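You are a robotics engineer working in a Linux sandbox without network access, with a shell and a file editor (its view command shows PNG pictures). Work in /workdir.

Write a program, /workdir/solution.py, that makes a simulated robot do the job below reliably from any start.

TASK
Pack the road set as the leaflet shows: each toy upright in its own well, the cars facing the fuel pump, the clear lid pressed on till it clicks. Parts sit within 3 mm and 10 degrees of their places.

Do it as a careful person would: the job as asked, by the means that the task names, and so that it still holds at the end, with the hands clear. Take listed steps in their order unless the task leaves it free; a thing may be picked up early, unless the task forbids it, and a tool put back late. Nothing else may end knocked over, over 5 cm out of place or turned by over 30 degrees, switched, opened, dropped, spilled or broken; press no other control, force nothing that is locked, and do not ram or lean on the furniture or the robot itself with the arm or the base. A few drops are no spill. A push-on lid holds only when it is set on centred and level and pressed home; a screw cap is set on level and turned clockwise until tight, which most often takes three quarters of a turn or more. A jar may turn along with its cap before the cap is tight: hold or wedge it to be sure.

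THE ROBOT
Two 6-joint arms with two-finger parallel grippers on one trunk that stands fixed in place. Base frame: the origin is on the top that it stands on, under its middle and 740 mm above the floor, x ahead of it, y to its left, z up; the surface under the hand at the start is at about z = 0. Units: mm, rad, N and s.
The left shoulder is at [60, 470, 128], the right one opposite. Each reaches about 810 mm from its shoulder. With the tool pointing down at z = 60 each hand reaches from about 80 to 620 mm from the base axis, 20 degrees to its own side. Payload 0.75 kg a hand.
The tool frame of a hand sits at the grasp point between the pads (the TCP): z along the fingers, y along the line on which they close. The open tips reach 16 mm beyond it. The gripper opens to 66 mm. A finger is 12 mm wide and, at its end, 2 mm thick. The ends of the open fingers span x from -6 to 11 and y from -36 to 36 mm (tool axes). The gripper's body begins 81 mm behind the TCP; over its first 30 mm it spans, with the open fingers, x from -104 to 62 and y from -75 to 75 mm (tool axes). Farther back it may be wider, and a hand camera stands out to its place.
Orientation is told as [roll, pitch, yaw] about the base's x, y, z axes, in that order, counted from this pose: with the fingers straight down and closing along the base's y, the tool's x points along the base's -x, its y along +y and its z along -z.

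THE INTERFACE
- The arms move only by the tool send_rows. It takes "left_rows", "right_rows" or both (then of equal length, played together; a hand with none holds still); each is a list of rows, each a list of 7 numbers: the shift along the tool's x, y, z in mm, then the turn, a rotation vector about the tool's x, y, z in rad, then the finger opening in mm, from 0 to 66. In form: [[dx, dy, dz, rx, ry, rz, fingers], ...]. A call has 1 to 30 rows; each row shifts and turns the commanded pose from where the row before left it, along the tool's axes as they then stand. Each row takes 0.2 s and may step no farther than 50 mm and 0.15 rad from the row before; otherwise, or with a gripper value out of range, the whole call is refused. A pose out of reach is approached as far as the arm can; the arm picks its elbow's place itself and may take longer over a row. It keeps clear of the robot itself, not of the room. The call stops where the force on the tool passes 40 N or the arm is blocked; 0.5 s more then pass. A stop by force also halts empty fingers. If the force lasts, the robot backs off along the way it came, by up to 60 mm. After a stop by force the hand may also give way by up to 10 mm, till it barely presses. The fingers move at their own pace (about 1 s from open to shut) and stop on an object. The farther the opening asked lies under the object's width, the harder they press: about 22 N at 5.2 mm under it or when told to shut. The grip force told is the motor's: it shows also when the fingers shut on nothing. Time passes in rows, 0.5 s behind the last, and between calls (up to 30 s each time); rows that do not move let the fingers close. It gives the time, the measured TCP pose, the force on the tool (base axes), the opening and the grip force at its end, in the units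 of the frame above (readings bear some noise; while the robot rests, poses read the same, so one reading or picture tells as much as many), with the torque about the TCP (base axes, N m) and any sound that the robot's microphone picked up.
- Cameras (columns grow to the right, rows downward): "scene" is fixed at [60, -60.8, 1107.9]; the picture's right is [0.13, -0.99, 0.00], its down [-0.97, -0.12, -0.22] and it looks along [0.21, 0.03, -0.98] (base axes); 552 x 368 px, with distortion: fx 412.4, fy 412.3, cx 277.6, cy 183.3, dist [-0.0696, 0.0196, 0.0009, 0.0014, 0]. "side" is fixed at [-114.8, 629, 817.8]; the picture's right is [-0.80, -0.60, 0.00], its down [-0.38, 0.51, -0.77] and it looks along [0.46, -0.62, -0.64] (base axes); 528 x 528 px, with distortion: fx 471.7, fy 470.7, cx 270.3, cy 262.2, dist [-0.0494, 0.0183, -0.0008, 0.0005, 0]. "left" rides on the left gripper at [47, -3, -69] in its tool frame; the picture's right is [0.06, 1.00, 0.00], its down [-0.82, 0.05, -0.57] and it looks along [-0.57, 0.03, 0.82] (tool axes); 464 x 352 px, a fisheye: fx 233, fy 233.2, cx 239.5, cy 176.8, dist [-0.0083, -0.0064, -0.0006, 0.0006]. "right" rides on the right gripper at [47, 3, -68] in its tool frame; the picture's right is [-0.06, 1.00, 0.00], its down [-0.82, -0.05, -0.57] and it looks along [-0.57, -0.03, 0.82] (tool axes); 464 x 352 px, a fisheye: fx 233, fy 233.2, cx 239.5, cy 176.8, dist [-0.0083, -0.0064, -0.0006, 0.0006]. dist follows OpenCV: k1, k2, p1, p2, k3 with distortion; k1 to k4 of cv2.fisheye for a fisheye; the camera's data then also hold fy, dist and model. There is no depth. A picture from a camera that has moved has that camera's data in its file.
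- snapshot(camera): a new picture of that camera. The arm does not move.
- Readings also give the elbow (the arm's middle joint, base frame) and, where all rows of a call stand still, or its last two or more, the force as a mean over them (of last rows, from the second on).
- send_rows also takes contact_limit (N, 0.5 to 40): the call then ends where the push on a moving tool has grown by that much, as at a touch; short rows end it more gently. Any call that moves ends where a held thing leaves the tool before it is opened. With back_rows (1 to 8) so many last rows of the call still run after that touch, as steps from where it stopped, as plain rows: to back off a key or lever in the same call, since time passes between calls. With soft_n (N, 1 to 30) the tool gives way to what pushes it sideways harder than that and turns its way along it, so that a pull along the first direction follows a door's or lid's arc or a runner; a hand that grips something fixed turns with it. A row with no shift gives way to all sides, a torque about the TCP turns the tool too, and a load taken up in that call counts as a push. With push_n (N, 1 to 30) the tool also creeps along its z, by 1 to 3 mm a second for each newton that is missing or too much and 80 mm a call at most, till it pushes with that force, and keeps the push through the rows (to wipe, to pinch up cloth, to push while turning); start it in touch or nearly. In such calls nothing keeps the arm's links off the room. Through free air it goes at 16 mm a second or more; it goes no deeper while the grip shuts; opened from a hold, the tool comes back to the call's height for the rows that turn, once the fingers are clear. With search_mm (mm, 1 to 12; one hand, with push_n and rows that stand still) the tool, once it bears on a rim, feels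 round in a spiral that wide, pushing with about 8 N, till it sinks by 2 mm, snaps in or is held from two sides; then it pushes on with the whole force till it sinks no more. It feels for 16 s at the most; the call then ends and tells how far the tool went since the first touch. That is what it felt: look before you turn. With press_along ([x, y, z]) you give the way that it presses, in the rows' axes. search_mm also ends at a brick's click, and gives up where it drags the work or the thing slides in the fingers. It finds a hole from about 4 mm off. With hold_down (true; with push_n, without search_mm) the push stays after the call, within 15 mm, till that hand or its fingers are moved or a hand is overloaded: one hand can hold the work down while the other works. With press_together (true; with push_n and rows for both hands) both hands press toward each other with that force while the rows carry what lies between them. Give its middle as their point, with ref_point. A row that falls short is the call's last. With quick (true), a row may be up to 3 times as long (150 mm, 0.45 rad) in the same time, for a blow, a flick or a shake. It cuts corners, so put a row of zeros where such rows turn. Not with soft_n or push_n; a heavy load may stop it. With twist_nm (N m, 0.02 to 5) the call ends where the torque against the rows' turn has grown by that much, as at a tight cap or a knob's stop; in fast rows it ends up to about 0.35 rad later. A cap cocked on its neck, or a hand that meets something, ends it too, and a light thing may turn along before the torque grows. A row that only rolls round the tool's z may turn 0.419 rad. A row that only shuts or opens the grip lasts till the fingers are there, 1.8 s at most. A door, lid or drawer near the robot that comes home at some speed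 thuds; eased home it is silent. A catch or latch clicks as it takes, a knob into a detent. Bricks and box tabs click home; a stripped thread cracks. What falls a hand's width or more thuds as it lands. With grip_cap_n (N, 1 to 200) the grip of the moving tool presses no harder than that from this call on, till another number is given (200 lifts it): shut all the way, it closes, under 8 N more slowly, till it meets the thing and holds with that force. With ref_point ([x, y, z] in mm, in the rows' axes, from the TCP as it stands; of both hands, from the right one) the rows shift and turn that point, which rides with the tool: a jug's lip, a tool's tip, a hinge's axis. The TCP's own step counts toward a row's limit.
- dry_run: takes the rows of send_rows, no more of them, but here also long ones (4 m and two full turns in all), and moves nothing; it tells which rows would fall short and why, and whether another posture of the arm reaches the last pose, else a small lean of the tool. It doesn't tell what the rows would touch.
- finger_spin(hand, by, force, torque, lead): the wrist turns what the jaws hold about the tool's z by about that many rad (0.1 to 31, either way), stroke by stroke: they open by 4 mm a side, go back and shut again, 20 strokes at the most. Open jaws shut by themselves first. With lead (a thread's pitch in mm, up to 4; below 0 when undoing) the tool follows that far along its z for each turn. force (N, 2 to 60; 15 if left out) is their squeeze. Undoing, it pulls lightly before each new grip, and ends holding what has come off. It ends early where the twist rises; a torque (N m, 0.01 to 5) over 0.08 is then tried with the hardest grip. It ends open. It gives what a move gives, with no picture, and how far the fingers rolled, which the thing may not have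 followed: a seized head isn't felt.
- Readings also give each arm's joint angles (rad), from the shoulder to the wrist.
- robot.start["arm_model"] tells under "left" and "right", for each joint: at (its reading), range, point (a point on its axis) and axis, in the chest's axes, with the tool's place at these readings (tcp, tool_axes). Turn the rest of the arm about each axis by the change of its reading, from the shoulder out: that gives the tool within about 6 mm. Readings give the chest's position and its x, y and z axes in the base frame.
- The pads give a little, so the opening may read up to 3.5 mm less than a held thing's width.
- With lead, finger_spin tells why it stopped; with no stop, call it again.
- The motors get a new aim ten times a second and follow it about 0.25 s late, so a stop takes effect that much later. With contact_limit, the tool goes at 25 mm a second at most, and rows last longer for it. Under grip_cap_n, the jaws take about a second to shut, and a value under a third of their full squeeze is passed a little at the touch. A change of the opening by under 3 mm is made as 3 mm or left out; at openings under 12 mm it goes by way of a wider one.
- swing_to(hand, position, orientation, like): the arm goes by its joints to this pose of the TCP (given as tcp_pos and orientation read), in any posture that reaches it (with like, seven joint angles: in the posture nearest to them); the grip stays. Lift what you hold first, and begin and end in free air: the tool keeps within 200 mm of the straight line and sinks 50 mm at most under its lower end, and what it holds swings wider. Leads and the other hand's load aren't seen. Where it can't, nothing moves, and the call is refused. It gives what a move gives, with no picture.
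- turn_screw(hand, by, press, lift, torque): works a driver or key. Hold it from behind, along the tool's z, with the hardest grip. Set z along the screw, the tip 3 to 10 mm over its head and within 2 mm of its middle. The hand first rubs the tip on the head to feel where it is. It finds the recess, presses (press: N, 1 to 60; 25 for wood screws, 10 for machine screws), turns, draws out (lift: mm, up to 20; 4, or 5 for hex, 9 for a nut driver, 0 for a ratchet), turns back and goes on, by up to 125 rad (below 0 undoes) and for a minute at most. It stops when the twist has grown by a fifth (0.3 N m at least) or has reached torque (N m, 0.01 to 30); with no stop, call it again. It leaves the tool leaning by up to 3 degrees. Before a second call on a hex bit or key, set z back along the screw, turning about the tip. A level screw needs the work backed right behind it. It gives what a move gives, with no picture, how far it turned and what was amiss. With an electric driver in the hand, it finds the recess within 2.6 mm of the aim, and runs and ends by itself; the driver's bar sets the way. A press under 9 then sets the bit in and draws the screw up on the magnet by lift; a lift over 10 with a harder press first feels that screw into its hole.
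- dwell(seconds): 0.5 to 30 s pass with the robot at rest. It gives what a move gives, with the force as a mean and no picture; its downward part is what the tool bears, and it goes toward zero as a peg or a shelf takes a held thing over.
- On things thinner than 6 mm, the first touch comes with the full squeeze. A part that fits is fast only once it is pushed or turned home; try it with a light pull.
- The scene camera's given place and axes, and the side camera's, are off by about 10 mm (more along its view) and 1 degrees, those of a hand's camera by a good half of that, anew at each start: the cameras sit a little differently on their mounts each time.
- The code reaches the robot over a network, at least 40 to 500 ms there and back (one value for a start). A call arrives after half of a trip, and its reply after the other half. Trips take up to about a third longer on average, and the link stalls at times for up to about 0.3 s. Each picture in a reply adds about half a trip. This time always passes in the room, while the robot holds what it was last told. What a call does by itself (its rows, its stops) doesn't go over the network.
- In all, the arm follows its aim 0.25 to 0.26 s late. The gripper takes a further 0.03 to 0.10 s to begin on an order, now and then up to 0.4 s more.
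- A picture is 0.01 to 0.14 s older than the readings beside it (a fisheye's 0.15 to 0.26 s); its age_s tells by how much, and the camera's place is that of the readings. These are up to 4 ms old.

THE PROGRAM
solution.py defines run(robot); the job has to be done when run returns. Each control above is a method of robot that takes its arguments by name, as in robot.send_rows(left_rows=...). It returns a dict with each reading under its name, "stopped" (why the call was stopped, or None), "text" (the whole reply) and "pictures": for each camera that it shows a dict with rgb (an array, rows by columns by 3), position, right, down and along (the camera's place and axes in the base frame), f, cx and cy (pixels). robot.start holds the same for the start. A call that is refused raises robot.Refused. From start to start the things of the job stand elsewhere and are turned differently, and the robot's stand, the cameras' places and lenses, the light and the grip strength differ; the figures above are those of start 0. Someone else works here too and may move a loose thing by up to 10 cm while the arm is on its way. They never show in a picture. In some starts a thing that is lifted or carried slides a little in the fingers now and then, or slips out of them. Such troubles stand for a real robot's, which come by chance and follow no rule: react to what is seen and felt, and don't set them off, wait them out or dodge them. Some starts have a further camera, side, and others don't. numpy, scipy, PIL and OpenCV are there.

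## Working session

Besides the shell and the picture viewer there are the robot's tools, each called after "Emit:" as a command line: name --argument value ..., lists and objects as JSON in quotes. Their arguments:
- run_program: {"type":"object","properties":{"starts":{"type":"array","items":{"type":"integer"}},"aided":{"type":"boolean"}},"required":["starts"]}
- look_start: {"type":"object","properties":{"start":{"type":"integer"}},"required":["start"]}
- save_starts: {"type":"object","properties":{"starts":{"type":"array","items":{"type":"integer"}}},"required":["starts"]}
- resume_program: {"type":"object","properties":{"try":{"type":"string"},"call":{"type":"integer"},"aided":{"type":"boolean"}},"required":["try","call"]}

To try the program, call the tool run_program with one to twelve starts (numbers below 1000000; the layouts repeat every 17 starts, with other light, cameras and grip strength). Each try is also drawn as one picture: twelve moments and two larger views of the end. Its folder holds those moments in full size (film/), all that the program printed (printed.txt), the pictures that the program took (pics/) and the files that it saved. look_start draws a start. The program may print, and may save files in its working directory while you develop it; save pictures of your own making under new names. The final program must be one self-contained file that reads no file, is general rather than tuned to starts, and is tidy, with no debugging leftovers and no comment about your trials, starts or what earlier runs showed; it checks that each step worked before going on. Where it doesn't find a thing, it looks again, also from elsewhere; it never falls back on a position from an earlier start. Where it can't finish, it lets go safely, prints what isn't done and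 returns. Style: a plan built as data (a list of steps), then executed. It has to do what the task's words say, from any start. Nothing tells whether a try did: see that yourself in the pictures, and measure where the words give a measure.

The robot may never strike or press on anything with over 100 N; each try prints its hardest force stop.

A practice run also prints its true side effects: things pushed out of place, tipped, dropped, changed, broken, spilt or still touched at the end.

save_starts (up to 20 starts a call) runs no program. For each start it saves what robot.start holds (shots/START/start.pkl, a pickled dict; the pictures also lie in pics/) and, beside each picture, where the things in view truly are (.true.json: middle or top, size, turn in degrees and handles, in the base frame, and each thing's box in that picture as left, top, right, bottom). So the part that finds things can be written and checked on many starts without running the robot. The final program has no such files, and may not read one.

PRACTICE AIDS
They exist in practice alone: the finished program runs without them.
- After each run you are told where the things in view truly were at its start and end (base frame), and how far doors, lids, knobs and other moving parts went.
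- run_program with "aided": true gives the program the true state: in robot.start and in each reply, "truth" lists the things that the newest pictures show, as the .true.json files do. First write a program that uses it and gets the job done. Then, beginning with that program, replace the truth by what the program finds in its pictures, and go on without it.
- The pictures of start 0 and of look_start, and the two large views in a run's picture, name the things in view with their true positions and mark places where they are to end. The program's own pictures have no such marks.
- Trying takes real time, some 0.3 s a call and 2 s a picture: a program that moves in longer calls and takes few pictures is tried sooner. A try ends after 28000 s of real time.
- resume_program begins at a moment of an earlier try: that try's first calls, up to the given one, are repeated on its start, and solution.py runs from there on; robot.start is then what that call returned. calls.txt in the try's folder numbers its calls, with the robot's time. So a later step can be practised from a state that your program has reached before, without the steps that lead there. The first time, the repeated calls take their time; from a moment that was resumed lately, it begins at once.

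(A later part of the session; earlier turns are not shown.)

```bash
cd /workdir && cat src/50_world.py src/60_planner.py
```

```text
# ---------------------------------------------------------------- the surroundings, free space and paths

def solid(*parts):
    return Shape([("grey", part) for part in parts], spacing=4)


TABLE = solid(box(1600, 1600, -60, 0))
MAT_SHAPE = Shape([("mat", box(320, 842, 0, MAT_TOP))], spacing=8)
LEAFLET_SHEET = Shape([("white", prism([(0, 0), (141, 264), (144, 262), (3, 0)], 420))], spacing=6)
LEAFLET_STAND = solid(prism([(0, 0), (141, 264), (170, 264), (170, 0)], 426))
POT = Shape([("white", lathe((40, 0), (50, 78))), ("green", lathe((26, 78), (28, 120), (10, 135), sides=6))], spacing=3)
PLANT = solid(lathe((42, 0), (53, 78), (48, 150), sides=12), lathe((42, 150), (42, 240), sides=8))
MAST = solid(lathe((58, 0), (58, 90), sides=10), lathe((31, 0), (31, 700), sides=8))
ARM_FOOT = solid(lathe((108, 0), (108, 45), (70, 100), (70, 190), sides=10))
UNEXPLORED = solid(box(600, 1200, 0, 115, 300), box(300, 1200, 0, 300, 670))
FLANGE_TOP = -4.6
BASE_BLOCK = solid(box(280, 170, -9, 0), box(290, 180, MAT_TOP - BASE_TOP, FLANGE_TOP),
                   *(box(282, 4, -9, 5.4, y=y) for y in (-84, 84)), *(box(4, 172, -9, 5.4, x=x) for x in (-139, 139)))
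# The clear lid is known by its handle.
LID_HEIGHT, HANDLE_WIDTH = 59.5, 13.7
HANDLE = Shape([("blue", rounded_box(89.7, HANDLE_WIDTH, LID_HEIGHT, LID_HEIGHT + 19.7, 2.8))])
LID_BULK = solid(box(290, 180, 0, LID_HEIGHT), *HANDLE.parts)

FINGER_SKIN = solid(FINGER_BLADE, FINGER_ROOT).skin(6.5)
BODY_SKIN = solid(box(60, 152, -113, -79), box(28, 26, -88, -58, 50), box(74, 92, -235, -111),
                  prism([(-108, -100), (-72, -88), (-25, -98), (-25, -152), (-102, -152)], 56)).skin(15)
LINK_RADIUS = 42.0


def finger_points(opening):
    finger = FINGER_SKIN + Y * opening / 2
    return np.vstack([finger, finger * MIRROR])


def hand_points(opening):
    return np.vstack([finger_points(opening), BODY_SKIN])


def distances(points, things, far):
    """Each point's distance from the things, up to far."""
    flat = points.reshape(-1, 3)
    free = np.full(len(flat), float(far))
    columns = np.ascontiguousarray(flat.T)
    for thing in things:
        corners = apply(thing.pose, thing.shape.corners)
        near = np.flatnonzero(columns[2] < corners[:, 2].max() + far)
        for axis in (1, 0):
            values = columns[axis, near]
            near = near[(values > corners[:, axis].min() - far) & (values < corners[:, axis].max() + far)]
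        if len(near):
            free[near] = np.minimum(free[near], thing.shape.distances(apply(inv(thing.pose), flat[near])).min(1))
    return free.reshape(points.shape[:-1])


def clearance(arm, q, points, things, far=20.0):
    """For a stack of joint positions, the least room that the forearm and the tool's points have."""
    elbow, wrist, tool, _ = arm.links(q)
    forearm = wrist[:, None] + (elbow - wrist)[:, None] * np.linspace(0, 1, 7)[:, None]
    return np.minimum(distances(apply(tool, points), things, far).min(1),
                      distances(forearm, things, far + LINK_RADIUS).min(1) - LINK_RADIUS)


def route(arm, goal, points, things):
    """Joint positions that lead from where the arm is to the goal with room to spare."""
    def tight(path):
        steps = np.vstack([np.linspace(a, b, 2 + int((abs(b - a) * [30, 30, 25, 14, 14, 9]).max()))
                           for a, b in zip(path, path[1:])])
        return clearance(arm, steps, points, things).min() < needed

    start = arm.goal
    needed = min(16, clearance(arm, np.array([start, goal]), points, things).min() - 2)
    detours = [[]] + [[(start + goal) / 2 + [0, -lift, 0, 0, 0, 0]] for lift in (0.04, 0.1)]
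    for rise in (25, 55, 100):
        detours.append([arm.inverse(shift(Z * rise) @ arm.forward(q)) for q in (start, goal)])
    random = np.random.default_rng(0)
    for spread in np.linspace(0.15, 0.7, 200):
        detours.append([start + (goal - start) * part + random.normal(0, spread, 6) * [0.6, 0.5, 0.5, 0.3, 0.5, 1]
                        - [0, 0.1, 0, 0, 0, 0] for part in ((0.5,) if spread < 0.4 else (0.2, 0.8))])
    for detour in detours:
        if all(arm.room(q) > 0 for q in detour) and not tight([start, *detour, goal]):
            return [*detour, goal]
    raise Trouble(f"there is no free path for the {arm.name} arm")


class World:
    """What is known to stand on the table."""

    def __init__(self, arms):
        self.table = Thing("table", TABLE, np.eye(4))
        self.robot_parts = [Thing("mast", MAST, np.eye(4))]
        self.robot_parts += [Thing("arm foot", ARM_FOOT, shift(arm.shoulder * [1, 1, 0])) for arm in arms]
        self.fixtures = self.robot_parts[:]
        self.unexplored = Thing("unexplored space", UNEXPLORED, np.eye(4))
        self.toys = []
        self.base = self.lid = self.lid_place = self.mat = None

    @property
    def floors(self):
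        return [thing for thing in (self.table, self.mat, self.base) if thing]

    def obstacles(self, *without):
        lid = [Thing("lid", LID_BULK, self.lid.pose)] if self.lid and self.lid not in without else []
        return [thing for thing in self.fixtures + self.toys + lid + [self.unexplored] if thing and thing not in without]

    def floor_levels(self, points):
        """The height of the table, the mat or the base's top under each point."""
        levels = np.zeros(len(points))
        for thing, level in ((self.mat, MAT_TOP), (self.base, BASE_TOP)):
            if thing:
                levels[(abs(apply(inv(thing.pose), points)[:, :2]) < thing.shape.corners[:, :2].max(0)).all(1)] = level
        return levels

    def has_room_for(self, toy):
        """Whether a toy could really be where it seems to be."""
        floor = self.floor_levels(toy.centre[None])[0]
        lowest = apply(toy.pose, toy.shape.corners)[:, 2].min()
        apart = all(np.linalg.norm(toy.centre - other.centre) > 15 for other in self.toys)
        return apart and -WELL_DEPTH - 5 < lowest - floor < 25 and lowest > -5

    def right_way_up(self, toy):
        """The toy's pose. A drum's ends look alike: one that lies beside the mat has tipped off it, top outward."""
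        outward = unit((apply(inv(self.mat.pose), toy.centre) / MAT_SHAPE.corners.max(0) * [1, 1, 0]) ** 9)
        if toy.name == "drum" and toy.pose[:3, 2] @ (2 * Z + outward) < 0:
            return turned(toy.pose, toy.pose[:3, 0] * np.pi, toy.centre)
        return toy.pose

    def empty_wells(self):
        return [well for well in WELLS if all(toy.well is not well for toy in self.toys)]

    def well_under(self, toy):
        """The free well of its kind in which a toy sits, if any."""
        for well in self.empty_wells():
            if well.toy == toy.name:
                miss = min((difference(self.base.pose @ well.seat @ turn, toy.pose) for turn in toy.shape.alike),
                           key=lambda miss: np.linalg.norm(miss[3:]))
                if np.linalg.norm(miss[:3]) < 4.5 and np.linalg.norm(miss[3:5 if toy.name == "drum" else 6]) < 10 * DEG:
                    return well
        return None

    def move_base(self, pose):
        self.base.pose = level_base(pose)
        for toy in self.toys:
            if toy.well:
                toy.pose = self.base.pose @ toy.well.seat

    def missing(self):
        """The names of the toys whose place is not known, in the order in which to look for them."""
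        known = [toy.name for toy in self.toys]
        return [name for name in KINDS for _ in range(sum(well.toy == name for well in WELLS) - known.count(name))]


# ---------------------------------------------------------------- choosing grasps and transfers

CONTACT = np.array([3.5, 0, 14.0])
STEEPEST = 66 * DEG
PICK_GAP, RELEASE_GAP = 12.0, 8.0
TRANSFER_COST = 3.0


@cache
def grasps_of(kind):
    """The tool's poses in the toy's frame with which the fingertips can pinch it, their widths and demerits."""
    poses, widths, demerits = [], [], []
    for (point, axis, width, demerit), side, pitch in itertools.product(kind.pinches, (1, -1), np.arange(0, 360, 7.5) * DEG):
        y = axis * side
        z = np.cross(y, Z) * np.sin(pitch) - Z * np.cos(pitch)
        pose = frame(np.c_[np.cross(y, z), y, z], point) @ shift(-CONTACT)
        if kind.distances(apply(pose, finger_points(width + 4))).min() > 0:
            poses.append(pose), widths.append(width), demerits.append(demerit)
    return np.array(poses), np.array(widths), np.array(demerits)


def finger_sweep(opening, ups):
    """The fingers' points in the tool's frame on their way straight down, for each direction of up."""
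    rises = np.array([0, 9, 19, 30])[:, None, None] * ups[:, None, None]
    return (finger_points(min(opening, OPEN)) + rises).reshape(len(ups), -1, 3)


def hand_costs(world, arm, tools, width, gap, toy):
    """How awkward each tool pose is for taking or leaving a toy; infinite where it cannot be done."""
    costs = np.full(len(tools), np.inf)
    q = arm.inverse(tools)
    room = np.minimum(arm.room(q), arm.room(arm.inverse(shift(Z * 55) @ tools)) + 0.04)
    chosen = np.flatnonzero(room > 0.06)
    if len(chosen):
        tools, q = tools[chosen], q[chosen]
        fingers = apply(tools, finger_sweep(width + gap, tools[:, 2, :3]))
        others = world.obstacles(toy)
        beside = np.minimum(distances(fingers, others, 12).min(1), clearance(arm, q, BODY_SKIN, others + world.floors, 15) - 3)
        below = distances(fingers[:, :2 * len(FINGER_SKIN)], world.floors, 8).min(1)
        tilt = np.arccos(np.clip(-tools[:, 2, 2], -1, 1))
        cost = (tilt / 0.7) ** 2 + (0.1 / room[chosen]) ** 2 + (4 / beside) ** 2 + (2 / below) ** 2
        costs[chosen] = np.where((beside > 1.8) & (below > 0.9), cost, np.inf)
    return costs


def stance_costs(world, arm, toy, poses, gap):
    """For toy poses that differ only in place and yaw: each grasp's cost, and the look-alike pose that it is best for."""
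    kind = toy.shape
    grasps, widths, _ = grasps_of(kind)
    alike = poses[:, None] @ kind.alike
    tools = alike[:, :, None] @ grasps
    costs = np.full(tools.shape[:3], np.inf)
    for width in set(widths):
        turns, numbers = np.nonzero((tools[0, :, :, 2, 2] < -np.cos(STEEPEST)) & (abs(tools[0, :, :, 2, 1]) < 0.6) & (widths == width))
        if len(turns):
            sweep = apply(grasps[numbers], finger_sweep(width + gap, tools[0, turns, numbers, 2, :3]))
            free = np.array([kind.distances(points).min() > 1 for points in sweep])
            turns, numbers = turns[free], numbers[free]
            for i in range(len(poses)):
                costs[i, turns, numbers] = hand_costs(world, arm, tools[i, turns, numbers], width, gap, toy)
    return costs.min(1), alike[np.arange(len(poses))[:, None], costs.argmin(1)]


def free_spots(world, toy):
    """Level places with room around them: two that both arms reach, and one in easy reach of each arm."""
    grid = table_grid(range(100, 440, 10), range(-420, 250, 10), [0]).astype(float)
    rings = [world.floor_levels(grid + np.array([np.cos(a), np.sin(a), 0]) * (toy.shape.radius + 4)) for a in np.arange(8) * np.pi / 4]
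    grid[:, 2] = rings[0]
    room = distances(grid + 12 * Z, world.obstacles(toy) + [world.base], 90)
    room[np.ptp(rings, axis=0) > 0] = 0
    spots = []
    for zone in (abs(grid[:, 1]) < 90, abs(grid[:, 1]) < 130, (grid[:, 1] < -150) & (grid[:, 0] > 220), grid[:, 1] > 130):
        best = np.argmax(room * zone - 0.03 * np.hypot(grid[:, 0] - 260, grid[:, 1] + 100))
        if room[best] * zone[best] > toy.shape.radius + 4:
            spots.append(grid[best])
            room[np.linalg.norm(grid - grid[best], axis=1) < 60] = 0
    return spots[:3]


def staging_poses(world, toy, rest):
    turns = toy.shape.turns if rest is toy.shape.rests[0] else 1
    yaws = np.arange(0, 2 * np.pi / turns - 0.01, 30 * DEG)
    return np.array([frame(Z * yaw, spot) @ rest for spot in free_spots(world, toy) for yaw in yaws])


@dataclass
class Transfer:
    """One pick and place: the arm takes the toy (posed as source) by the grasp and leaves it posed as target."""
    toy: Thing
    arm: Arm
    grasp: np.ndarray
    width: float
    source: np.ndarray
    target: np.ndarray
    well: Well
    cost: float


def plan_transfer(world, arms, toy, well, rests):
    """The first transfer of the cheapest way into the well; on the way the toy may be set down in the given rests."""
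    grasps, widths, demerits = grasps_of(toy.shape)
    groups = [(toy.pose[None], PICK_GAP, 0), ((world.base.pose @ well.seat)[None], RELEASE_GAP, 0)]
    groups += [(staging_poses(world, toy, rest), PICK_GAP, 2 * (number > 0)) for number, rest in enumerate(rests)]
    groups = [group for group in groups if len(group[0])]
    stances = [[stance_costs(world, arm, toy, poses, gap) for poses, gap, _ in groups] for arm in arms]
    costs, poses = (np.array([np.concatenate([stance[i] for stance in row]) for row in stances]) for i in (0, 1))
    costs[:, 1] *= 2
    extra = np.concatenate([[demerit] * len(group) for group, _, demerit in groups])
    to_go = np.full(len(extra), np.inf)
    to_go[1] = 0
    for _ in range(4):
        onward = (costs + (to_go + extra)[:, None])[:, 1:]
        totals = TRANSFER_COST + demerits + costs + onward.min(1, keepdims=True)
        to_go = totals.min((0, 2))
        to_go[1] = 0
    arm, grasp = np.unravel_index(totals[:, 0].argmin(), totals[:, 0].shape)
    target = 1 + onward[arm, :, grasp].argmin()
    return Transfer(toy, arms[arm], grasps[grasp], widths[grasp], poses[arm, 0, grasp], poses[arm, target, grasp],
                    well if target == 1 else None, to_go[0])


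def best_transfer(world, arms, toys, well):
    """The best next transfer among toys of one kind; it tries set-downs only where the direct way is awkward."""
    rests = toys[0].shape.rests
    for allowed, good_enough in (([], 8), (rests[:1], 16), (rests, np.inf)):
        best = min((plan_transfer(world, arms, toy, well, allowed) for toy in toys), key=lambda transfer: transfer.cost)
        if best.cost < good_enough:
            return best
    return None


def best_set_down(world, arm):
    """The best pose in which the arm can leave its toy on the table with the grip that it has."""
    toy, found = arm.held, []
    for number, rest in enumerate(toy.shape.rests):
        poses = (staging_poses(world, toy, rest).reshape(-1, 1, 4, 4) @ toy.shape.alike).reshape(-1, 4, 4)
        tools = poses @ inv(arm.grip)
        costs = hand_costs(world, arm, tools, arm.width, PICK_GAP, toy) + 5 * (number > 0) + 9 * tools[:, 2, 1] ** 2
        found += zip(costs, poses)
    cost, pose = min(found, key=lambda entry: entry[0], default=(np.inf, None))
    if np.isinf(cost):
        raise Trouble(f"there is no room to set the {toy.name} down")
    return pose


# A toy enters its well tipped toward one corner, slides into that corner and is stood up there.
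# Each row: mm toward the corner, mm across, the corner's depth under the rim, the share of the tilt.
ENTRY = np.array([(-3, 0, -12, 1), (-3, 0, -1, 1), (-3, 1.2, 1.5, 1), (-2.5, -1.5, 3, 1), (-1, 1.5, 3.5, 1), (0.5, -1.2, 4, 1),
                  (2, 0, 4, 1), (2, 0, 4.5, 0.5), (2, 0, 5, 0), (1.2, 1.2, 6, 0), (0.8, -1.2, 7.5, 0), (0, 0, 8.5, 0)])
ENTRY_RISE = 5.8


def tip_in(well, lead, tilt, rows, sunk=0.0):
    """The toy's poses in the base's frame for rows of ENTRY; lead points to the corner or side that goes in first."""
    half = np.array([well.length, well.width or well.length, 1]) / 2
    turn = np.cross(Z, lead * (ENTRY_RISE + 1.2 * (np.linalg.norm(lead) < 1.1)) / (2 * half)) * tilt
    return np.array([shift(well.x, well.y, 0) @ shift(lead * along + np.cross(Z, unit(lead)) * across)
                     @ turned(shift(-Z * min(depth + sunk, WELL_DEPTH - 1)), turn * share, lead * half)
                     for along, across, depth, share in rows])


def entry_paths(well, tilt):
    """The ways into a well, one for each corner or side. A car's wheels go in sideways first, then its ends lengthwise."""
    for angle in np.arange(45, 405, 90 if well.width else 45) * DEG:
        way = np.array([np.cos(angle), np.sin(angle), 0])
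        lead = np.sign(way) if well.width else way
        if well.overhang:
            wheels = shift(-3 * lead * X) @ tip_in(well, lead * Y, tilt, ENTRY[:9])
            yield np.vstack([wheels, tip_in(well, lead * X, 0.7, ENTRY[3:] * [1, 0.5, 1, 1], well.overhang)])
        else:
            yield tip_in(well, lead, tilt, ENTRY)


def best_entries(world, arm, well, turn):
    """The ways into the well that the arm and the neighbours allow; roomy ones that do not swing the toy in the fingers first."""
    toy, found = arm.held, []
    hand = hand_points(arm.width)
    load = np.vstack([hand, apply(arm.grip, toy.shape.cover)])
    for tilt in (1, 0.6, 0):
        for path in entry_paths(well, tilt):
            tools = world.base.pose @ path @ turn @ inv(arm.grip)
            q = arm.inverse(np.vstack([[shift(Z * height) @ tools[0] for height in (30, 15)], tools]))
            room = arm.room(q).min()
            beside = min(clearance(arm, q, load, world.obstacles(toy), 10).min(), clearance(arm, q, hand, world.floors, 10).min() + 2)
            if room > -0.02 and beside > 1:
                swing = unit(difference(tools[-1], tools[0])[3:])[1] ** 2
                found.append(((4 / beside) ** 2 + (0.08 / (room + 0.06)) ** 2 + 4 * (1 - tilt) + 2 * swing, path @ turn))
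    if not found:
        raise Trouble(f"there is no way into the well for the {toy.name}")
    return [path for _, path in sorted(found, key=lambda entry: entry[0])]


# The height of the lid's lower edge: over the table while it is carried, and over the base's top once it rests there.
LID_CARRY, LID_REST = 86.0, -3.0
# The lid circles a little on its way down, to find the lead-in of the base's wall (mm from its rest).
LID_ENTRY = np.array([(0, 0, 7), (1.8, 0, 6), (0, 1.8, 5.5), (-1.8, 0, 5), (0, -1.8, 4.5), (0, 0, 3), (0, 0, -2)])


def lid_path(source, target):
    """The lid's poses on its way up, over the toys' heads and down."""
    up, down = (shift(Z * max(LID_CARRY - apply(end, LID_BULK.corners)[:, 2].min(), 0)) @ end for end in (source, target))
    return np.array([source, *(between(up, down, part) for part in np.linspace(0, 1, 9)), target])


def best_lid_transfer(world, arms, target):
    """The easiest way to take the lid by its handle and bring it to a pose, either way round."""
    found = []
    for arm, pitch, first, second in itertools.product(arms, np.arange(-40, 41, 10) * DEG, (0, np.pi), (0, np.pi)):
        grasp = frame(Y * pitch, Z * (LID_HEIGHT + 6 + 3 * abs(pitch))) @ TOOL_DOWN @ shift(-CONTACT)
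        path = lid_path(world.lid.pose @ frame(Z * first), target @ frame(Z * second))
        q = arm.inverse(path @ grasp)
        room = arm.room(q).min()
        if room > 0.03 and abs(np.diff(q, axis=0)).max() < 0.8:
            beside = clearance(arm, q, hand_points(HANDLE_WIDTH + PICK_GAP), world.obstacles(world.lid)).min()
            cost = (pitch / 0.5) ** 2 + (0.15 / room) ** 2 + np.linalg.norm(difference(path[0], path[-1])[3:]) / 2
            if beside > 3:
                found.append(Transfer(world.lid, arm, grasp, HANDLE_WIDTH, path[0], path[-1], None, cost))
    if not found:
        raise Trouble("there is no way to bring the lid to the base")
    return min(found, key=lambda transfer: transfer.cost)
```

```bash
cd /workdir && cat src/70_packer.py
```

```text
# ---------------------------------------------------------------- the robot at work

# Where each hand looks over the table from: tool place, yaw and reach-out (degrees).
SURVEY_VIEWS = {
    "right": [((120, -170, 200), 0, -10), ((370, -60, 180), 0, 15), ((370, -300, 180), 0, 15), ((220, -300, 190), 60, -10),
              ((330, -460, 150), 75, 20), ((380, -440, 170), 105, 0), ((380, -220, 190), 165, -10),
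              ((180, -230, 190), -150, 20), ((430, -340, 160), 180, -10)],
    "left": [((370, 280, 200), -135, 0), ((130, 180, 160), -90, 20), ((160, -10, 200), 15, -10), ((370, 150, 190), 0, 10),
             ((280, 300, 190), 0, 0)],
}
TOY_GRID = table_grid(range(0, 600, 4), range(-560, 400, 4), range(12, 56, 8))
BASE_GRID = table_grid(range(-140, 141, 4), range(-84, 85, 4), range(4, 40, 8))
LID_GRID = table_grid(range(150, 520, 5), range(-200, 520, 5), range(78, 160, 10))
KNOWN = np.array([0.15, 0.15, 3, 120, 120, 5])
SEATED = np.array([1.5, 1.5, 1.5, 60, 60, 20])
GRIPPED = np.array([2, 4, 1.6, 90, 45, 90])
BASE_SURE = 0.46
SAFE_HEIGHT = 78.0


class Packer:
    """Does the steps of the job. Each step checks its outcome and raises Trouble if it fails."""

    def __init__(self, robot):
        self.robot = robot
        self.arms = [Arm(robot, "right"), Arm(robot, "left")]
        self.world = World(self.arms)
        self.work_place = np.array([300.0, 0, 0])
        self.random = np.random.default_rng(0)
        self.troubled = False

    # Moving and looking.

    def travel(self, arm, pose, rest=1):
        """Take an arm and its load to a tool pose over the toys' heads, with the other arm out of the way."""
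        for other in self.arms:
            if other is not arm:
                self.park(other)
        self.fly(arm, pose, rest)

    def fly(self, arm, pose, rest):
        points = hand_points(arm.width if arm.held else arm.opening)
        if arm.held:
            points = np.vstack([points, apply(arm.grip, arm.held.shape.cover)])
        up, down = (SAFE_HEIGHT - apply(end, points)[:, 2].min() for end in (arm.forward(arm.goal), pose))
        if up > 4:
            arm.rise(up)
        above = arm.within_reach(shift(Z * down) @ pose, 0) if down > 4 else pose
        path = route(arm, arm.inverse(above), points, self.world.floors + self.world.obstacles(arm.held))
        arm.run(path, rest=0 if down > 4 else rest)
        if down > 4:
            arm.move(shift(Z * down / 2) @ pose, pose, speed=12, rest=rest)

    def park(self, arm):
        if abs(arm.goal - arm.inverse(parked(arm))).max() > 0.1:
            self.fly(arm, parked(arm), 0)

    def look(self, arm):
        picture = arm.look()
        picture.hide_fingers(inv(arm.mount))
        return picture

    def look_from(self, arm, pose):
        if arm.pose[2, 3] < SAFE_HEIGHT:
            arm.rise(SAFE_HEIGHT + 16 - arm.pose[2, 3])
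        arm.opening = OPEN
        self.travel(arm, arm.within_reach(pose))
        return self.look(arm)

    def look_at(self, point, count=3, turn=0.0):
        """Pictures of a place from several sides, with whichever hand gets there best."""
        pictures = []
        for yaw in turn + np.arange(count) * 2 * np.pi / count:
            choices = []
            for arm, reach_out, back, height in itertools.product(self.arms, (-20, 0, 20), (50, 90), (135, 180, 225)):
                pose = tool_pose(point * [1, 1, 0] + frame(Z * yaw)[:3, 0] * -back + Z * height, yaw, reach_out * DEG)
                q = arm.inverse(pose)
                if arm.room(q) > 0.05 and clearance(arm, q[None], hand_points(OPEN), self.world.obstacles())[0] > 15:
                    way = np.linalg.norm(arm.pose[:3, 3] - point)
                    choices.append((abs(reach_out) / 20 + back / 40 + height / 10 + way / 150, arm, pose))
            if choices:
                pictures.append(self.look_from(*min(choices, key=lambda choice: choice[0])[1:]))
        return pictures

    def overview(self):
        return Picture(self.robot.snapshot(camera="scene")["pictures"]["scene"])

    # Getting ready.

    def clear_the_view(self):
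        for arm in self.arms:
            arm.anchor()
            arm.rise(max(240 - arm.pose[2, 3], 0), speed=30)
        for arm in self.arms:
            self.park(arm)

    def locate_base(self):
        """The base's rough pose: from the scene camera, or else from the hands' cameras."""
        for arm in [None] + self.arms:
            picture = self.look_from(arm, tool_pose([300, arm.side * 90, 230], 0)) if arm else self.overview()
            seen, count, in_view = search_base(picture, inv(picture.pose) @ shift(340, 0, BASE_TOP), 170, np.arange(0, 360, 5) * DEG)
            note("locate", count=count, share=count / (in_view + 1))  #DEV
            if count > max(200, in_view / 2):
                return level_base(picture.pose @ seen)
        raise Trouble("the base is nowhere to be seen")

    def sight_for_calibration(self, arm, base):
        """Pictures of the base from several sides with its pose in each, and the tool's pose in the camera's frame."""
        pictures = []
        for view in CALIBRATION_VIEWS:
            self.travel(arm, calibration_pose(arm, base, view))
            pictures.append(arm.look())
        self.park(arm)
        fingers, _ = find_fingers(pictures, inv(arm.read_mount))
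        sightings = []
        for picture in pictures:
            picture.hide_fingers(fingers)
            seen, count, in_view = search_base(picture, inv(picture.pose) @ base, 100, np.arange(-16, 17, 4) * DEG, (-15, 15))
            if count > 0.6 * in_view:
                sightings.append((picture, seen))
        return sightings, fingers

    def calibrate(self):
        """Learn where the hands and their cameras truly are, by looking at the base."""
        before = self.locate_base()
        sightings, fingers = zip(*(self.sight_for_calibration(arm, before) for arm in self.arms))
        if np.linalg.norm(difference(before, self.locate_base()) * [1, 1, 0, 0, 0, 150]) > 4:
            raise Trouble("the base has been moved")
        if min(map(len, sightings)) < 4:
            raise Trouble("the base shows too seldom in the hands' cameras")
        fits, pose, misfits = solve_calibration(sum(sightings, []), dict(zip(self.arms, fingers)))
        note("cal", fits={a.name: (f[0], f[1], a.read_mount) for a, f in fits.items()}, base=pose, misfit=misfits.max(), white=[base_white(s) for s in sightings])  #DEV
        if np.median(misfits) > 1.5:
            raise Trouble("the sightings of the base do not agree")
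        for arm, seen in zip(self.arms, sightings):
            arm.goal = arm.goal + fits[arm][0] - arm.offsets
            (arm.offsets, arm.mount), arm.white = fits[arm], base_white(seen)
        self.world.base = Thing("base", BASE_BLOCK, pose)

    def survey_pictures(self, turn=0.0):
        return [self.look_from(arm, tool_pose(at, (yaw + turn) * DEG, reach_out * DEG))
                for arm in self.arms for at, yaw, reach_out in SURVEY_VIEWS[arm.name]]

    def survey(self):
        """Find the toys, the lid and what stands around them."""
        world, pictures = self.world, self.survey_pictures(self.random.uniform(-25, 25) if self.world.mat else 0)
        if not find_scenery(world, pictures):
            raise Trouble("the mat, the leaflet or the plant does not show")
        self.take_stock(pictures)
        if not world.lid:
            raise Trouble("the lid is nowhere to be seen")
        world.unexplored, world.lid_place = None, frame(Z * heading(world.lid.pose), [*world.lid.pose[:2, 3], MAT_TOP])
        note("survey", world=dump(world), missing=world.missing(), merit=min(t.merit for t in world.toys))  #DEV

    # Keeping track.

    def measure_base(self, picture):
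        """The base's pose as a picture shows it near its known place, and the share of it that fits (None if it hardly shows)."""
        world = self.world
        held = [Thing("load", arm.held.shape, arm.pose @ arm.grip) for arm in self.arms if arm.held]
        seen, share = follow_rims(picture, world.base.pose, [toy for toy in world.toys if toy.well] + held)
        note("base", pose=picture.pose @ seen, was=world.base.pose, share=share)  #DEV
        return picture.pose @ seen, share

    def sight_base(self, picture):
        """Bring the base's place up to date from a close picture; gives its pose as that arm sees it."""
        pose, share = self.measure_base(picture)
        if share is not None and share < BASE_SURE:
            raise Trouble("the base is not where it was")
        self.world.move_base(pose)
        return pose

    def follow_base(self, pictures):
        """Look for the base in case it has been moved, and set the pictures that show it well right by it."""
        world = self.world
        rims = apply(world.base.pose, RIM_POINTS)
        showing = [p for p in pictures if sample(p.clear, p.pixels(rims)).mean() > 0.3]
        showing.sort(key=lambda p: -sample(p.clear, p.pixels(rims)).mean() / np.linalg.norm(p.pose[:3, 3] - rims.mean(0)))
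        for search in (False, True):
            for picture in showing[:3]:
                if search:
                    seen, count, _ = search_base(picture, inv(picture.pose) @ world.base.pose, 140, np.arange(-48, 49, 4) * DEG)
                    note("search base", count=count, pose=difference(world.base.pose, picture.pose @ seen))  #DEV
                    if count > 100:
                        world.move_base(picture.pose @ seen)
                pose, share = self.measure_base(picture)
                if (share or 0) > BASE_SURE + 0.1:
                    world.move_base(pose)
                    for other in showing:
                        pose, share = self.measure_base(other)
                        if (share or 0) > BASE_SURE:
                            other.pose = world.base.pose @ inv(pose) @ other.pose
                    return

    def track(self, toy, pictures):
        """Check a resting toy against pictures and refine its pose; None if too little of it shows."""
        kind, views = toy.shape, views_of(self.world, toy.shape, toy.centre, pictures, toy, 3)
        if max((shown(toy, view) for view in views), default=0) < 0.5:
            return None
        fits = [judge(kind, toy.pose, views, SEATED if toy.well else KNOWN, reaches=(6, 4, 3, 2, 2))]
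        if fits[0][1] < SURE + 0.16 and not toy.well:
            fits.append(judge(kind, climb(kind, [toy.pose] * 6, views, [5, 5, 0, 0, 0, 0.15], (6, 3, 1, 1)), views, KNOWN))
        pose, merit = max(fits, key=lambda fit: fit[1])
        note("track", name=toy.name, pose=pose, was=toy.pose, merit=merit, packed=bool(toy.well), views=len(views))  #DEV
        if toy.well:
            return bool(merit > SURE - 0.06 and np.linalg.norm(apply(pose, kind.centre) - toy.centre) < 4)
        if merit > SURE - 0.06:
            toy.pose = pose
        return bool(merit > SURE - 0.06)

    def take_stock(self, pictures):
        """Bring the world up to date with new pictures: forget the toys that are gone, and find the missing."""
        world = self.world
        self.follow_base(pictures)
        world.toys = [toy for toy in world.toys if self.track(toy, pictures) is not False]
        find_toys(world, pictures, TOY_GRID, [world.base])
        find_toys(world, pictures, (apply(world.base.pose, BASE_GRID)).astype(np.float32))
        for toy in world.toys:
            toy.well = toy.well or world.well_under(toy)
        world.move_base(world.base.pose)
        if not world.lid or self.track(world.lid, pictures) is False:
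            world.lid = find_lid(world, pictures, LID_GRID) or world.lid
        note("stock", world=dump(world), missing=world.missing())  #DEV

    def sight_held(self, picture, lowest=-np.inf):
        """Measure how the held thing sits in the fingers; gives its pose."""
        arm = picture.arm
        toy, kind, pose, pinch = arm.held, arm.held.shape, arm.pose @ arm.grip, arm.pose @ shift(CONTACT)
        alike = [other for other in self.world.toys if other.shape.colour == kind.colour and other is not toy]
        views = [View(picture, without_things(picture, alike), lowest)]
        found, merit = judge(kind, pose, views, GRIPPED, reaches=(5, 4, 3, 2, 2), axes=pinch)
        found = found if merit > FAINT else pose
        note("held", name=toy.name, pose=found, was=pose, merit=merit, merits=[merit], tool=arm.pose, lowest=lowest)  #DEV
        toy.pose, arm.grip = found, inv(arm.pose) @ found
        return found

    # Picking and placing.

    def pick(self, transfer):
        """Look at the toy from above, pinch it and lift it."""
        arm, toy = transfer.arm, transfer.toy
        self.work_place = toy.centre
        in_toy = inv(toy.pose) @ transfer.source @ transfer.grasp
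        tool = toy.pose @ in_toy
        rise = max(SAFE_HEIGHT + 4 - apply(tool, CONTACT)[2], 45)
        if self.track(toy, [self.look_from(arm, shift(Z * rise) @ tool)]) is False:
            raise Trouble(f"the {toy.name} is not where it was")
        tool = toy.pose @ in_toy
        arm.opening = min(transfer.width + PICK_GAP, OPEN)
        arm.move(shift(Z * (rise - 8)) @ tool, speed=8, rest=2)
        arm.move(shift(Z * 28) @ tool, shift(Z * 14) @ tool, tool, speed=12, rest=1)
        note("at", want=tool, got=arm.pose, miss=difference(tool, arm.pose))  #DEV
        arm.set_fingers(0)
        note("grip", width=arm.width, want=transfer.width)  #DEV
        if not -4.5 < arm.width - transfer.width < 4:
            raise Trouble(f"the fingers missed the {toy.name}")
        grip = inv(arm.pose) @ toy.pose @ in_toy @ inv(transfer.grasp)
        arm.held, arm.grip = toy, shift(-Y * apply(grip @ transfer.grasp, CONTACT)[1]) @ grip
        arm.rise(rise, speed=16)

    def release(self, arm, gap):
        arm.held = None
        arm.set_fingers(arm.width + gap)
        arm.rise(50, speed=14, rest=1)

    def set_down(self, arm, target):
        """Stand or lay the held toy on the table or the mat."""
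        toy = arm.held
        self.travel(arm, shift(Z * 20) @ target @ inv(arm.grip))
        self.work_place = target[:3, 3]
        self.sight_held(self.look(arm))
        tool = target @ inv(arm.grip)
        arm.move(shift(Z * 8) @ tool, tool, speed=6, rest=1)
        toy.pose = target
        self.release(arm, PICK_GAP + 2)

    def check_hold(self, arm, lowest=-np.inf):
        """From one picture: the base's pose, and the held thing's pose in the base's frame."""
        picture = self.look(arm)
        base = self.sight_base(picture)
        return base, inv(base) @ self.sight_held(picture, lowest)

    def insert(self, arm, well, target):
        """Tip the held toy into its well, steering by the hand's camera."""
        toy, world = arm.held, self.world
        turn = inv(world.base.pose @ well.seat) @ target
        for attempt in range(3):
            entries = best_entries(world, arm, well, turn)
            entry = entries[attempt % len(entries)]
            self.travel(arm, shift(Z * 4) @ world.base.pose @ entry[0] @ inv(arm.grip))
            self.work_place = apply(world.base.pose, well.seat[:3, 3])
            base, pose = self.check_hold(arm)
            note("hover", off=difference(entry[0], pose), tilt=rotvec(entry[0] @ inv(turn)), lag=difference(arm.forward(arm.goal), arm.pose), entry=entry, base=base)  #DEV
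            tools = base @ entry @ inv(arm.grip)
            arm.run(arm.line(tools[:2], 5) + arm.line(tools[1:], 2.5, tools[1]), rest=1)
            note("down", force=arm.reply[f"{arm.name}_contact_force"], lag=arm.pose[:3, 3] - arm.forward(arm.goal)[:3, 3])  #DEV
            base, pose = self.check_hold(arm, BASE_TOP + 0.5)
            miss = difference(well.seat, pose @ inv(turn))
            note("seat", off=miss)  #DEV
            if miss[2] < WELL_DEPTH - 5 - 0.6 * well.overhang and np.hypot(*miss[:2]) < 6 and np.hypot(*miss[3:5]) < 12 * DEG:
                arm.rise(min(1 - miss[2], -0.5), speed=3)
                toy.well, toy.pose = well, world.base.pose @ well.seat
                self.release(arm, RELEASE_GAP + 2)
                note("released", name=toy.name, attempt=attempt)  #DEV
                picture = self.look(arm)
                in_base = inv(self.sight_base(picture)) @ picture.pose
                picture.pose = world.base.pose @ in_base
                if self.track(toy, [picture]) is False:
                    raise Trouble(f"the {toy.name} does not sit in its well")
                return
            arm.grip = inv(arm.pose) @ shift(-Z * max(miss[2] - WELL_DEPTH, 0)) @ arm.pose @ arm.grip
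            arm.rise(25, speed=6)
        raise Trouble(f"the {toy.name} would not go into its well")

    def loose_toys(self, name):
        """The toys of a kind that are still to be packed; looks all over the table again if none is known."""
        world = self.world
        for turn in (None, 25, -25):
            if turn:
                self.take_stock(self.survey_pictures(turn))
            toys = [toy for toy in world.toys if toy.name == name and not toy.well]
            if toys:
                return [toy for toy in toys if world.floor_levels(toy.centre[None])[0] == BASE_TOP] or toys
        raise Trouble(f"the {name} is nowhere to be seen")

    def pack(self, well):
        """Bring a toy into the well, setting it down on the way where it needs another grip or the other arm."""
        for _ in range(6):
            if well not in self.world.empty_wells():
                return
            transfer = best_transfer(self.world, self.arms, self.loose_toys(well.toy), well)
            if transfer is None:
                raise Trouble(f"there is no way to take the {well.toy}")
            note("plan", name=well.toy, arm=transfer.arm.name, cost=transfer.cost, well=bool(transfer.well), width=transfer.width, tool=transfer.target @ transfer.grasp, source=transfer.source)  #DEV
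            self.pick(transfer)
            if transfer.well:
                self.insert(transfer.arm, well, transfer.target)
            else:
                self.set_down(transfer.arm, transfer.target)
        raise Trouble(f"the {well.toy} did not get to its well")

    def pack_next(self, wells, number):
        """Fill the far wells of a leaflet's step first, so that the near toys are not in the way."""
        eye = apply(inv(self.world.base.pose), self.arms[0].shoulder)
        self.pack(sorted(wells, key=lambda well: -np.linalg.norm(well.seat[:3, 3] - eye))[number])

    def inspect(self):
        """Look the packed base over from all sides, and pack again whatever does not sit in its well."""
        world = self.world
        for _ in range(3):
            halves = apply(world.base.pose, np.array([[-65.0, 0, 0], [65, 0, 0]]))
            self.work_place = world.base.pose[:3, 3]
            self.take_stock([picture for half in halves for picture in self.look_at(half, 3, self.random.uniform(0, 2))])
            if not world.empty_wells():
                return
            for well in world.empty_wells():
                self.pack(well)
        raise Trouble("not all toys sit in their wells")

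    # The lid.

    def take_lid(self, target):
        """Lift the lid by its handle, in a grip with which it can be brought to a pose."""
        transfer = best_lid_transfer(self.world, self.arms, target)
        note("plan", name="lid", arm=transfer.arm.name, cost=transfer.cost, well=True, width=transfer.width, tool=transfer.target @ transfer.grasp, source=transfer.source)  #DEV
        self.pick(transfer)
        return transfer.arm, transfer.target

    def carry_lid(self, arm, target):
        """Bring the held lid to a pose on a level path over the toys' heads."""
        arm.move(*lid_path(arm.forward(arm.goal) @ arm.grip, target)[1:] @ inv(arm.grip), speed=14, rest=2)

    def put_lid_back(self, arm):
        def room(place):
            return arm.room(arm.inverse(lid_path(arm.pose @ arm.grip, place) @ inv(arm.grip))).min()

        place = max((self.world.lid_place @ frame(Z * turn) for turn in (0, np.pi)), key=room)
        self.carry_lid(arm, place)
        self.world.lid.pose = place
        self.release(arm, PICK_GAP)

    def seat_lid(self, arm, rest):
        """Lower the held lid over the base's wall, steering by the hand's camera; rest is its pose in the base's frame."""
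        hover = shift(Z * 17) @ rest
        self.carry_lid(arm, self.world.base.pose @ shift(Z * (LID_CARRY - BASE_TOP - LID_REST)) @ rest)
        self.work_place = self.world.base.pose[:3, 3]
        for width in (1, 1.5, 1, 2):
            for _ in range(3):
                base, pose = self.check_hold(arm)
                miss = difference(hover, pose)
                note("lid hover", off=miss)  #DEV
                if (abs(miss) < [2.5, 2.5, 7, 1.2 * DEG, DEG, 0.6 * DEG]).all():
                    break
                arm.move(*(base @ shift(Z * height) @ hover @ inv(arm.grip) for height in (max(miss[2], 3), 0)), speed=6, rest=2)
            arm.move(*(base @ shift(step) @ rest @ inv(arm.grip) for step in LID_ENTRY * [width, width, 1]), speed=2.5, rest=2)
            miss = difference(rest, self.check_hold(arm)[1])
            note("lid seat", off=miss, force=arm.reply[f"{arm.name}_contact_force"])  #DEV
            if miss[2] < 2.5 and np.hypot(*miss[:2]) < 2.5:
                return
            arm.rise(16, speed=4, rest=2)
        raise Trouble("the lid would not go over the base's wall")

    def press_lid(self, arm):
        """Press the lid down till it clicks, and ease off. The soft arm pushes outward, so it aims a little inward."""
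        way = unit(0.15 * unit((arm.shoulder - arm.pose[:3, 3]) * [1, 1, 0]) - Z) @ arm.pose[:3, :3]
        still, deeper = [0.0] * 7, [*way, 0.0, 0.0, 0.0, 0.0]
        for rows, options in [([still] * 12, dict(push_n=30, press_along=way.tolist())), ([deeper] * 6 + [still] * 3, {})] * 2:
            if not arm.clicked:
                arm.send(rows, **options)
                note("press", text=arm.reply["text"], heard=arm.reply.get("heard"))  #DEV
        arm.send([still] * 10, push_n=1, press_along=way.tolist())
        arm.anchor()
        if not arm.clicked:
            raise Trouble("the lid did not click")

    def close_lid(self):
        """Set the lid on and press it home; if a toy has been upset meanwhile, see to that first."""
        world = self.world
        if any(arm.clicked for arm in self.arms):
            return
        if world.empty_wells():
            if np.linalg.norm(world.lid.pose[:3, 3] - world.lid_place[:3, 3]) > 20:
                self.put_lid_back(self.take_lid(world.lid_place)[0])
            self.inspect()
        arm, target = self.take_lid(world.base.pose @ shift(Z * LID_REST))
        self.seat_lid(arm, inv(world.base.pose) @ target)
        self.press_lid(arm)
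        self.release(arm, PICK_GAP)

    # After trouble, and at the end.

    def free_hands(self):
        """Bring the hands up and empty them, setting down what they still hold."""
        world = self.world
        for arm in self.arms:
            if not arm.anchored:
                arm.send([[0.0] * 6 + [arm.opening]] * 3)
                self.work_place = arm.pose[:3, 3]
            if arm.held and (arm.width < 2.5 or arm.clicked):
                world.toys = [toy for toy in world.toys if toy is not arm.held]
                arm.held.pose, arm.held = arm.pose @ arm.grip, None
            if not arm.held and arm.opening == 0:
                arm.set_fingers(max(arm.width, 20) + RELEASE_GAP)
            if not arm.anchored:
                arm.rise(45, speed=10, rest=1)
                arm.anchor()
            if arm.held and arm.held is world.lid:
                self.put_lid_back(arm)
            elif arm.held:
                self.set_down(arm, best_set_down(world, arm))

    def recover(self):
        """Empty the hands and look at what has happened."""
        place = self.work_place if all(arm.anchored for arm in self.arms) else None
        self.free_hands()
        if self.world.lid_place is not None and not any(arm.clicked for arm in self.arms):
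            self.take_stock(self.look_at(self.work_place if place is None else place, 3, self.random.uniform(0, 2)))

    def withdraw(self):
        self.free_hands()
        for arm in self.arms:
            self.park(arm)
```

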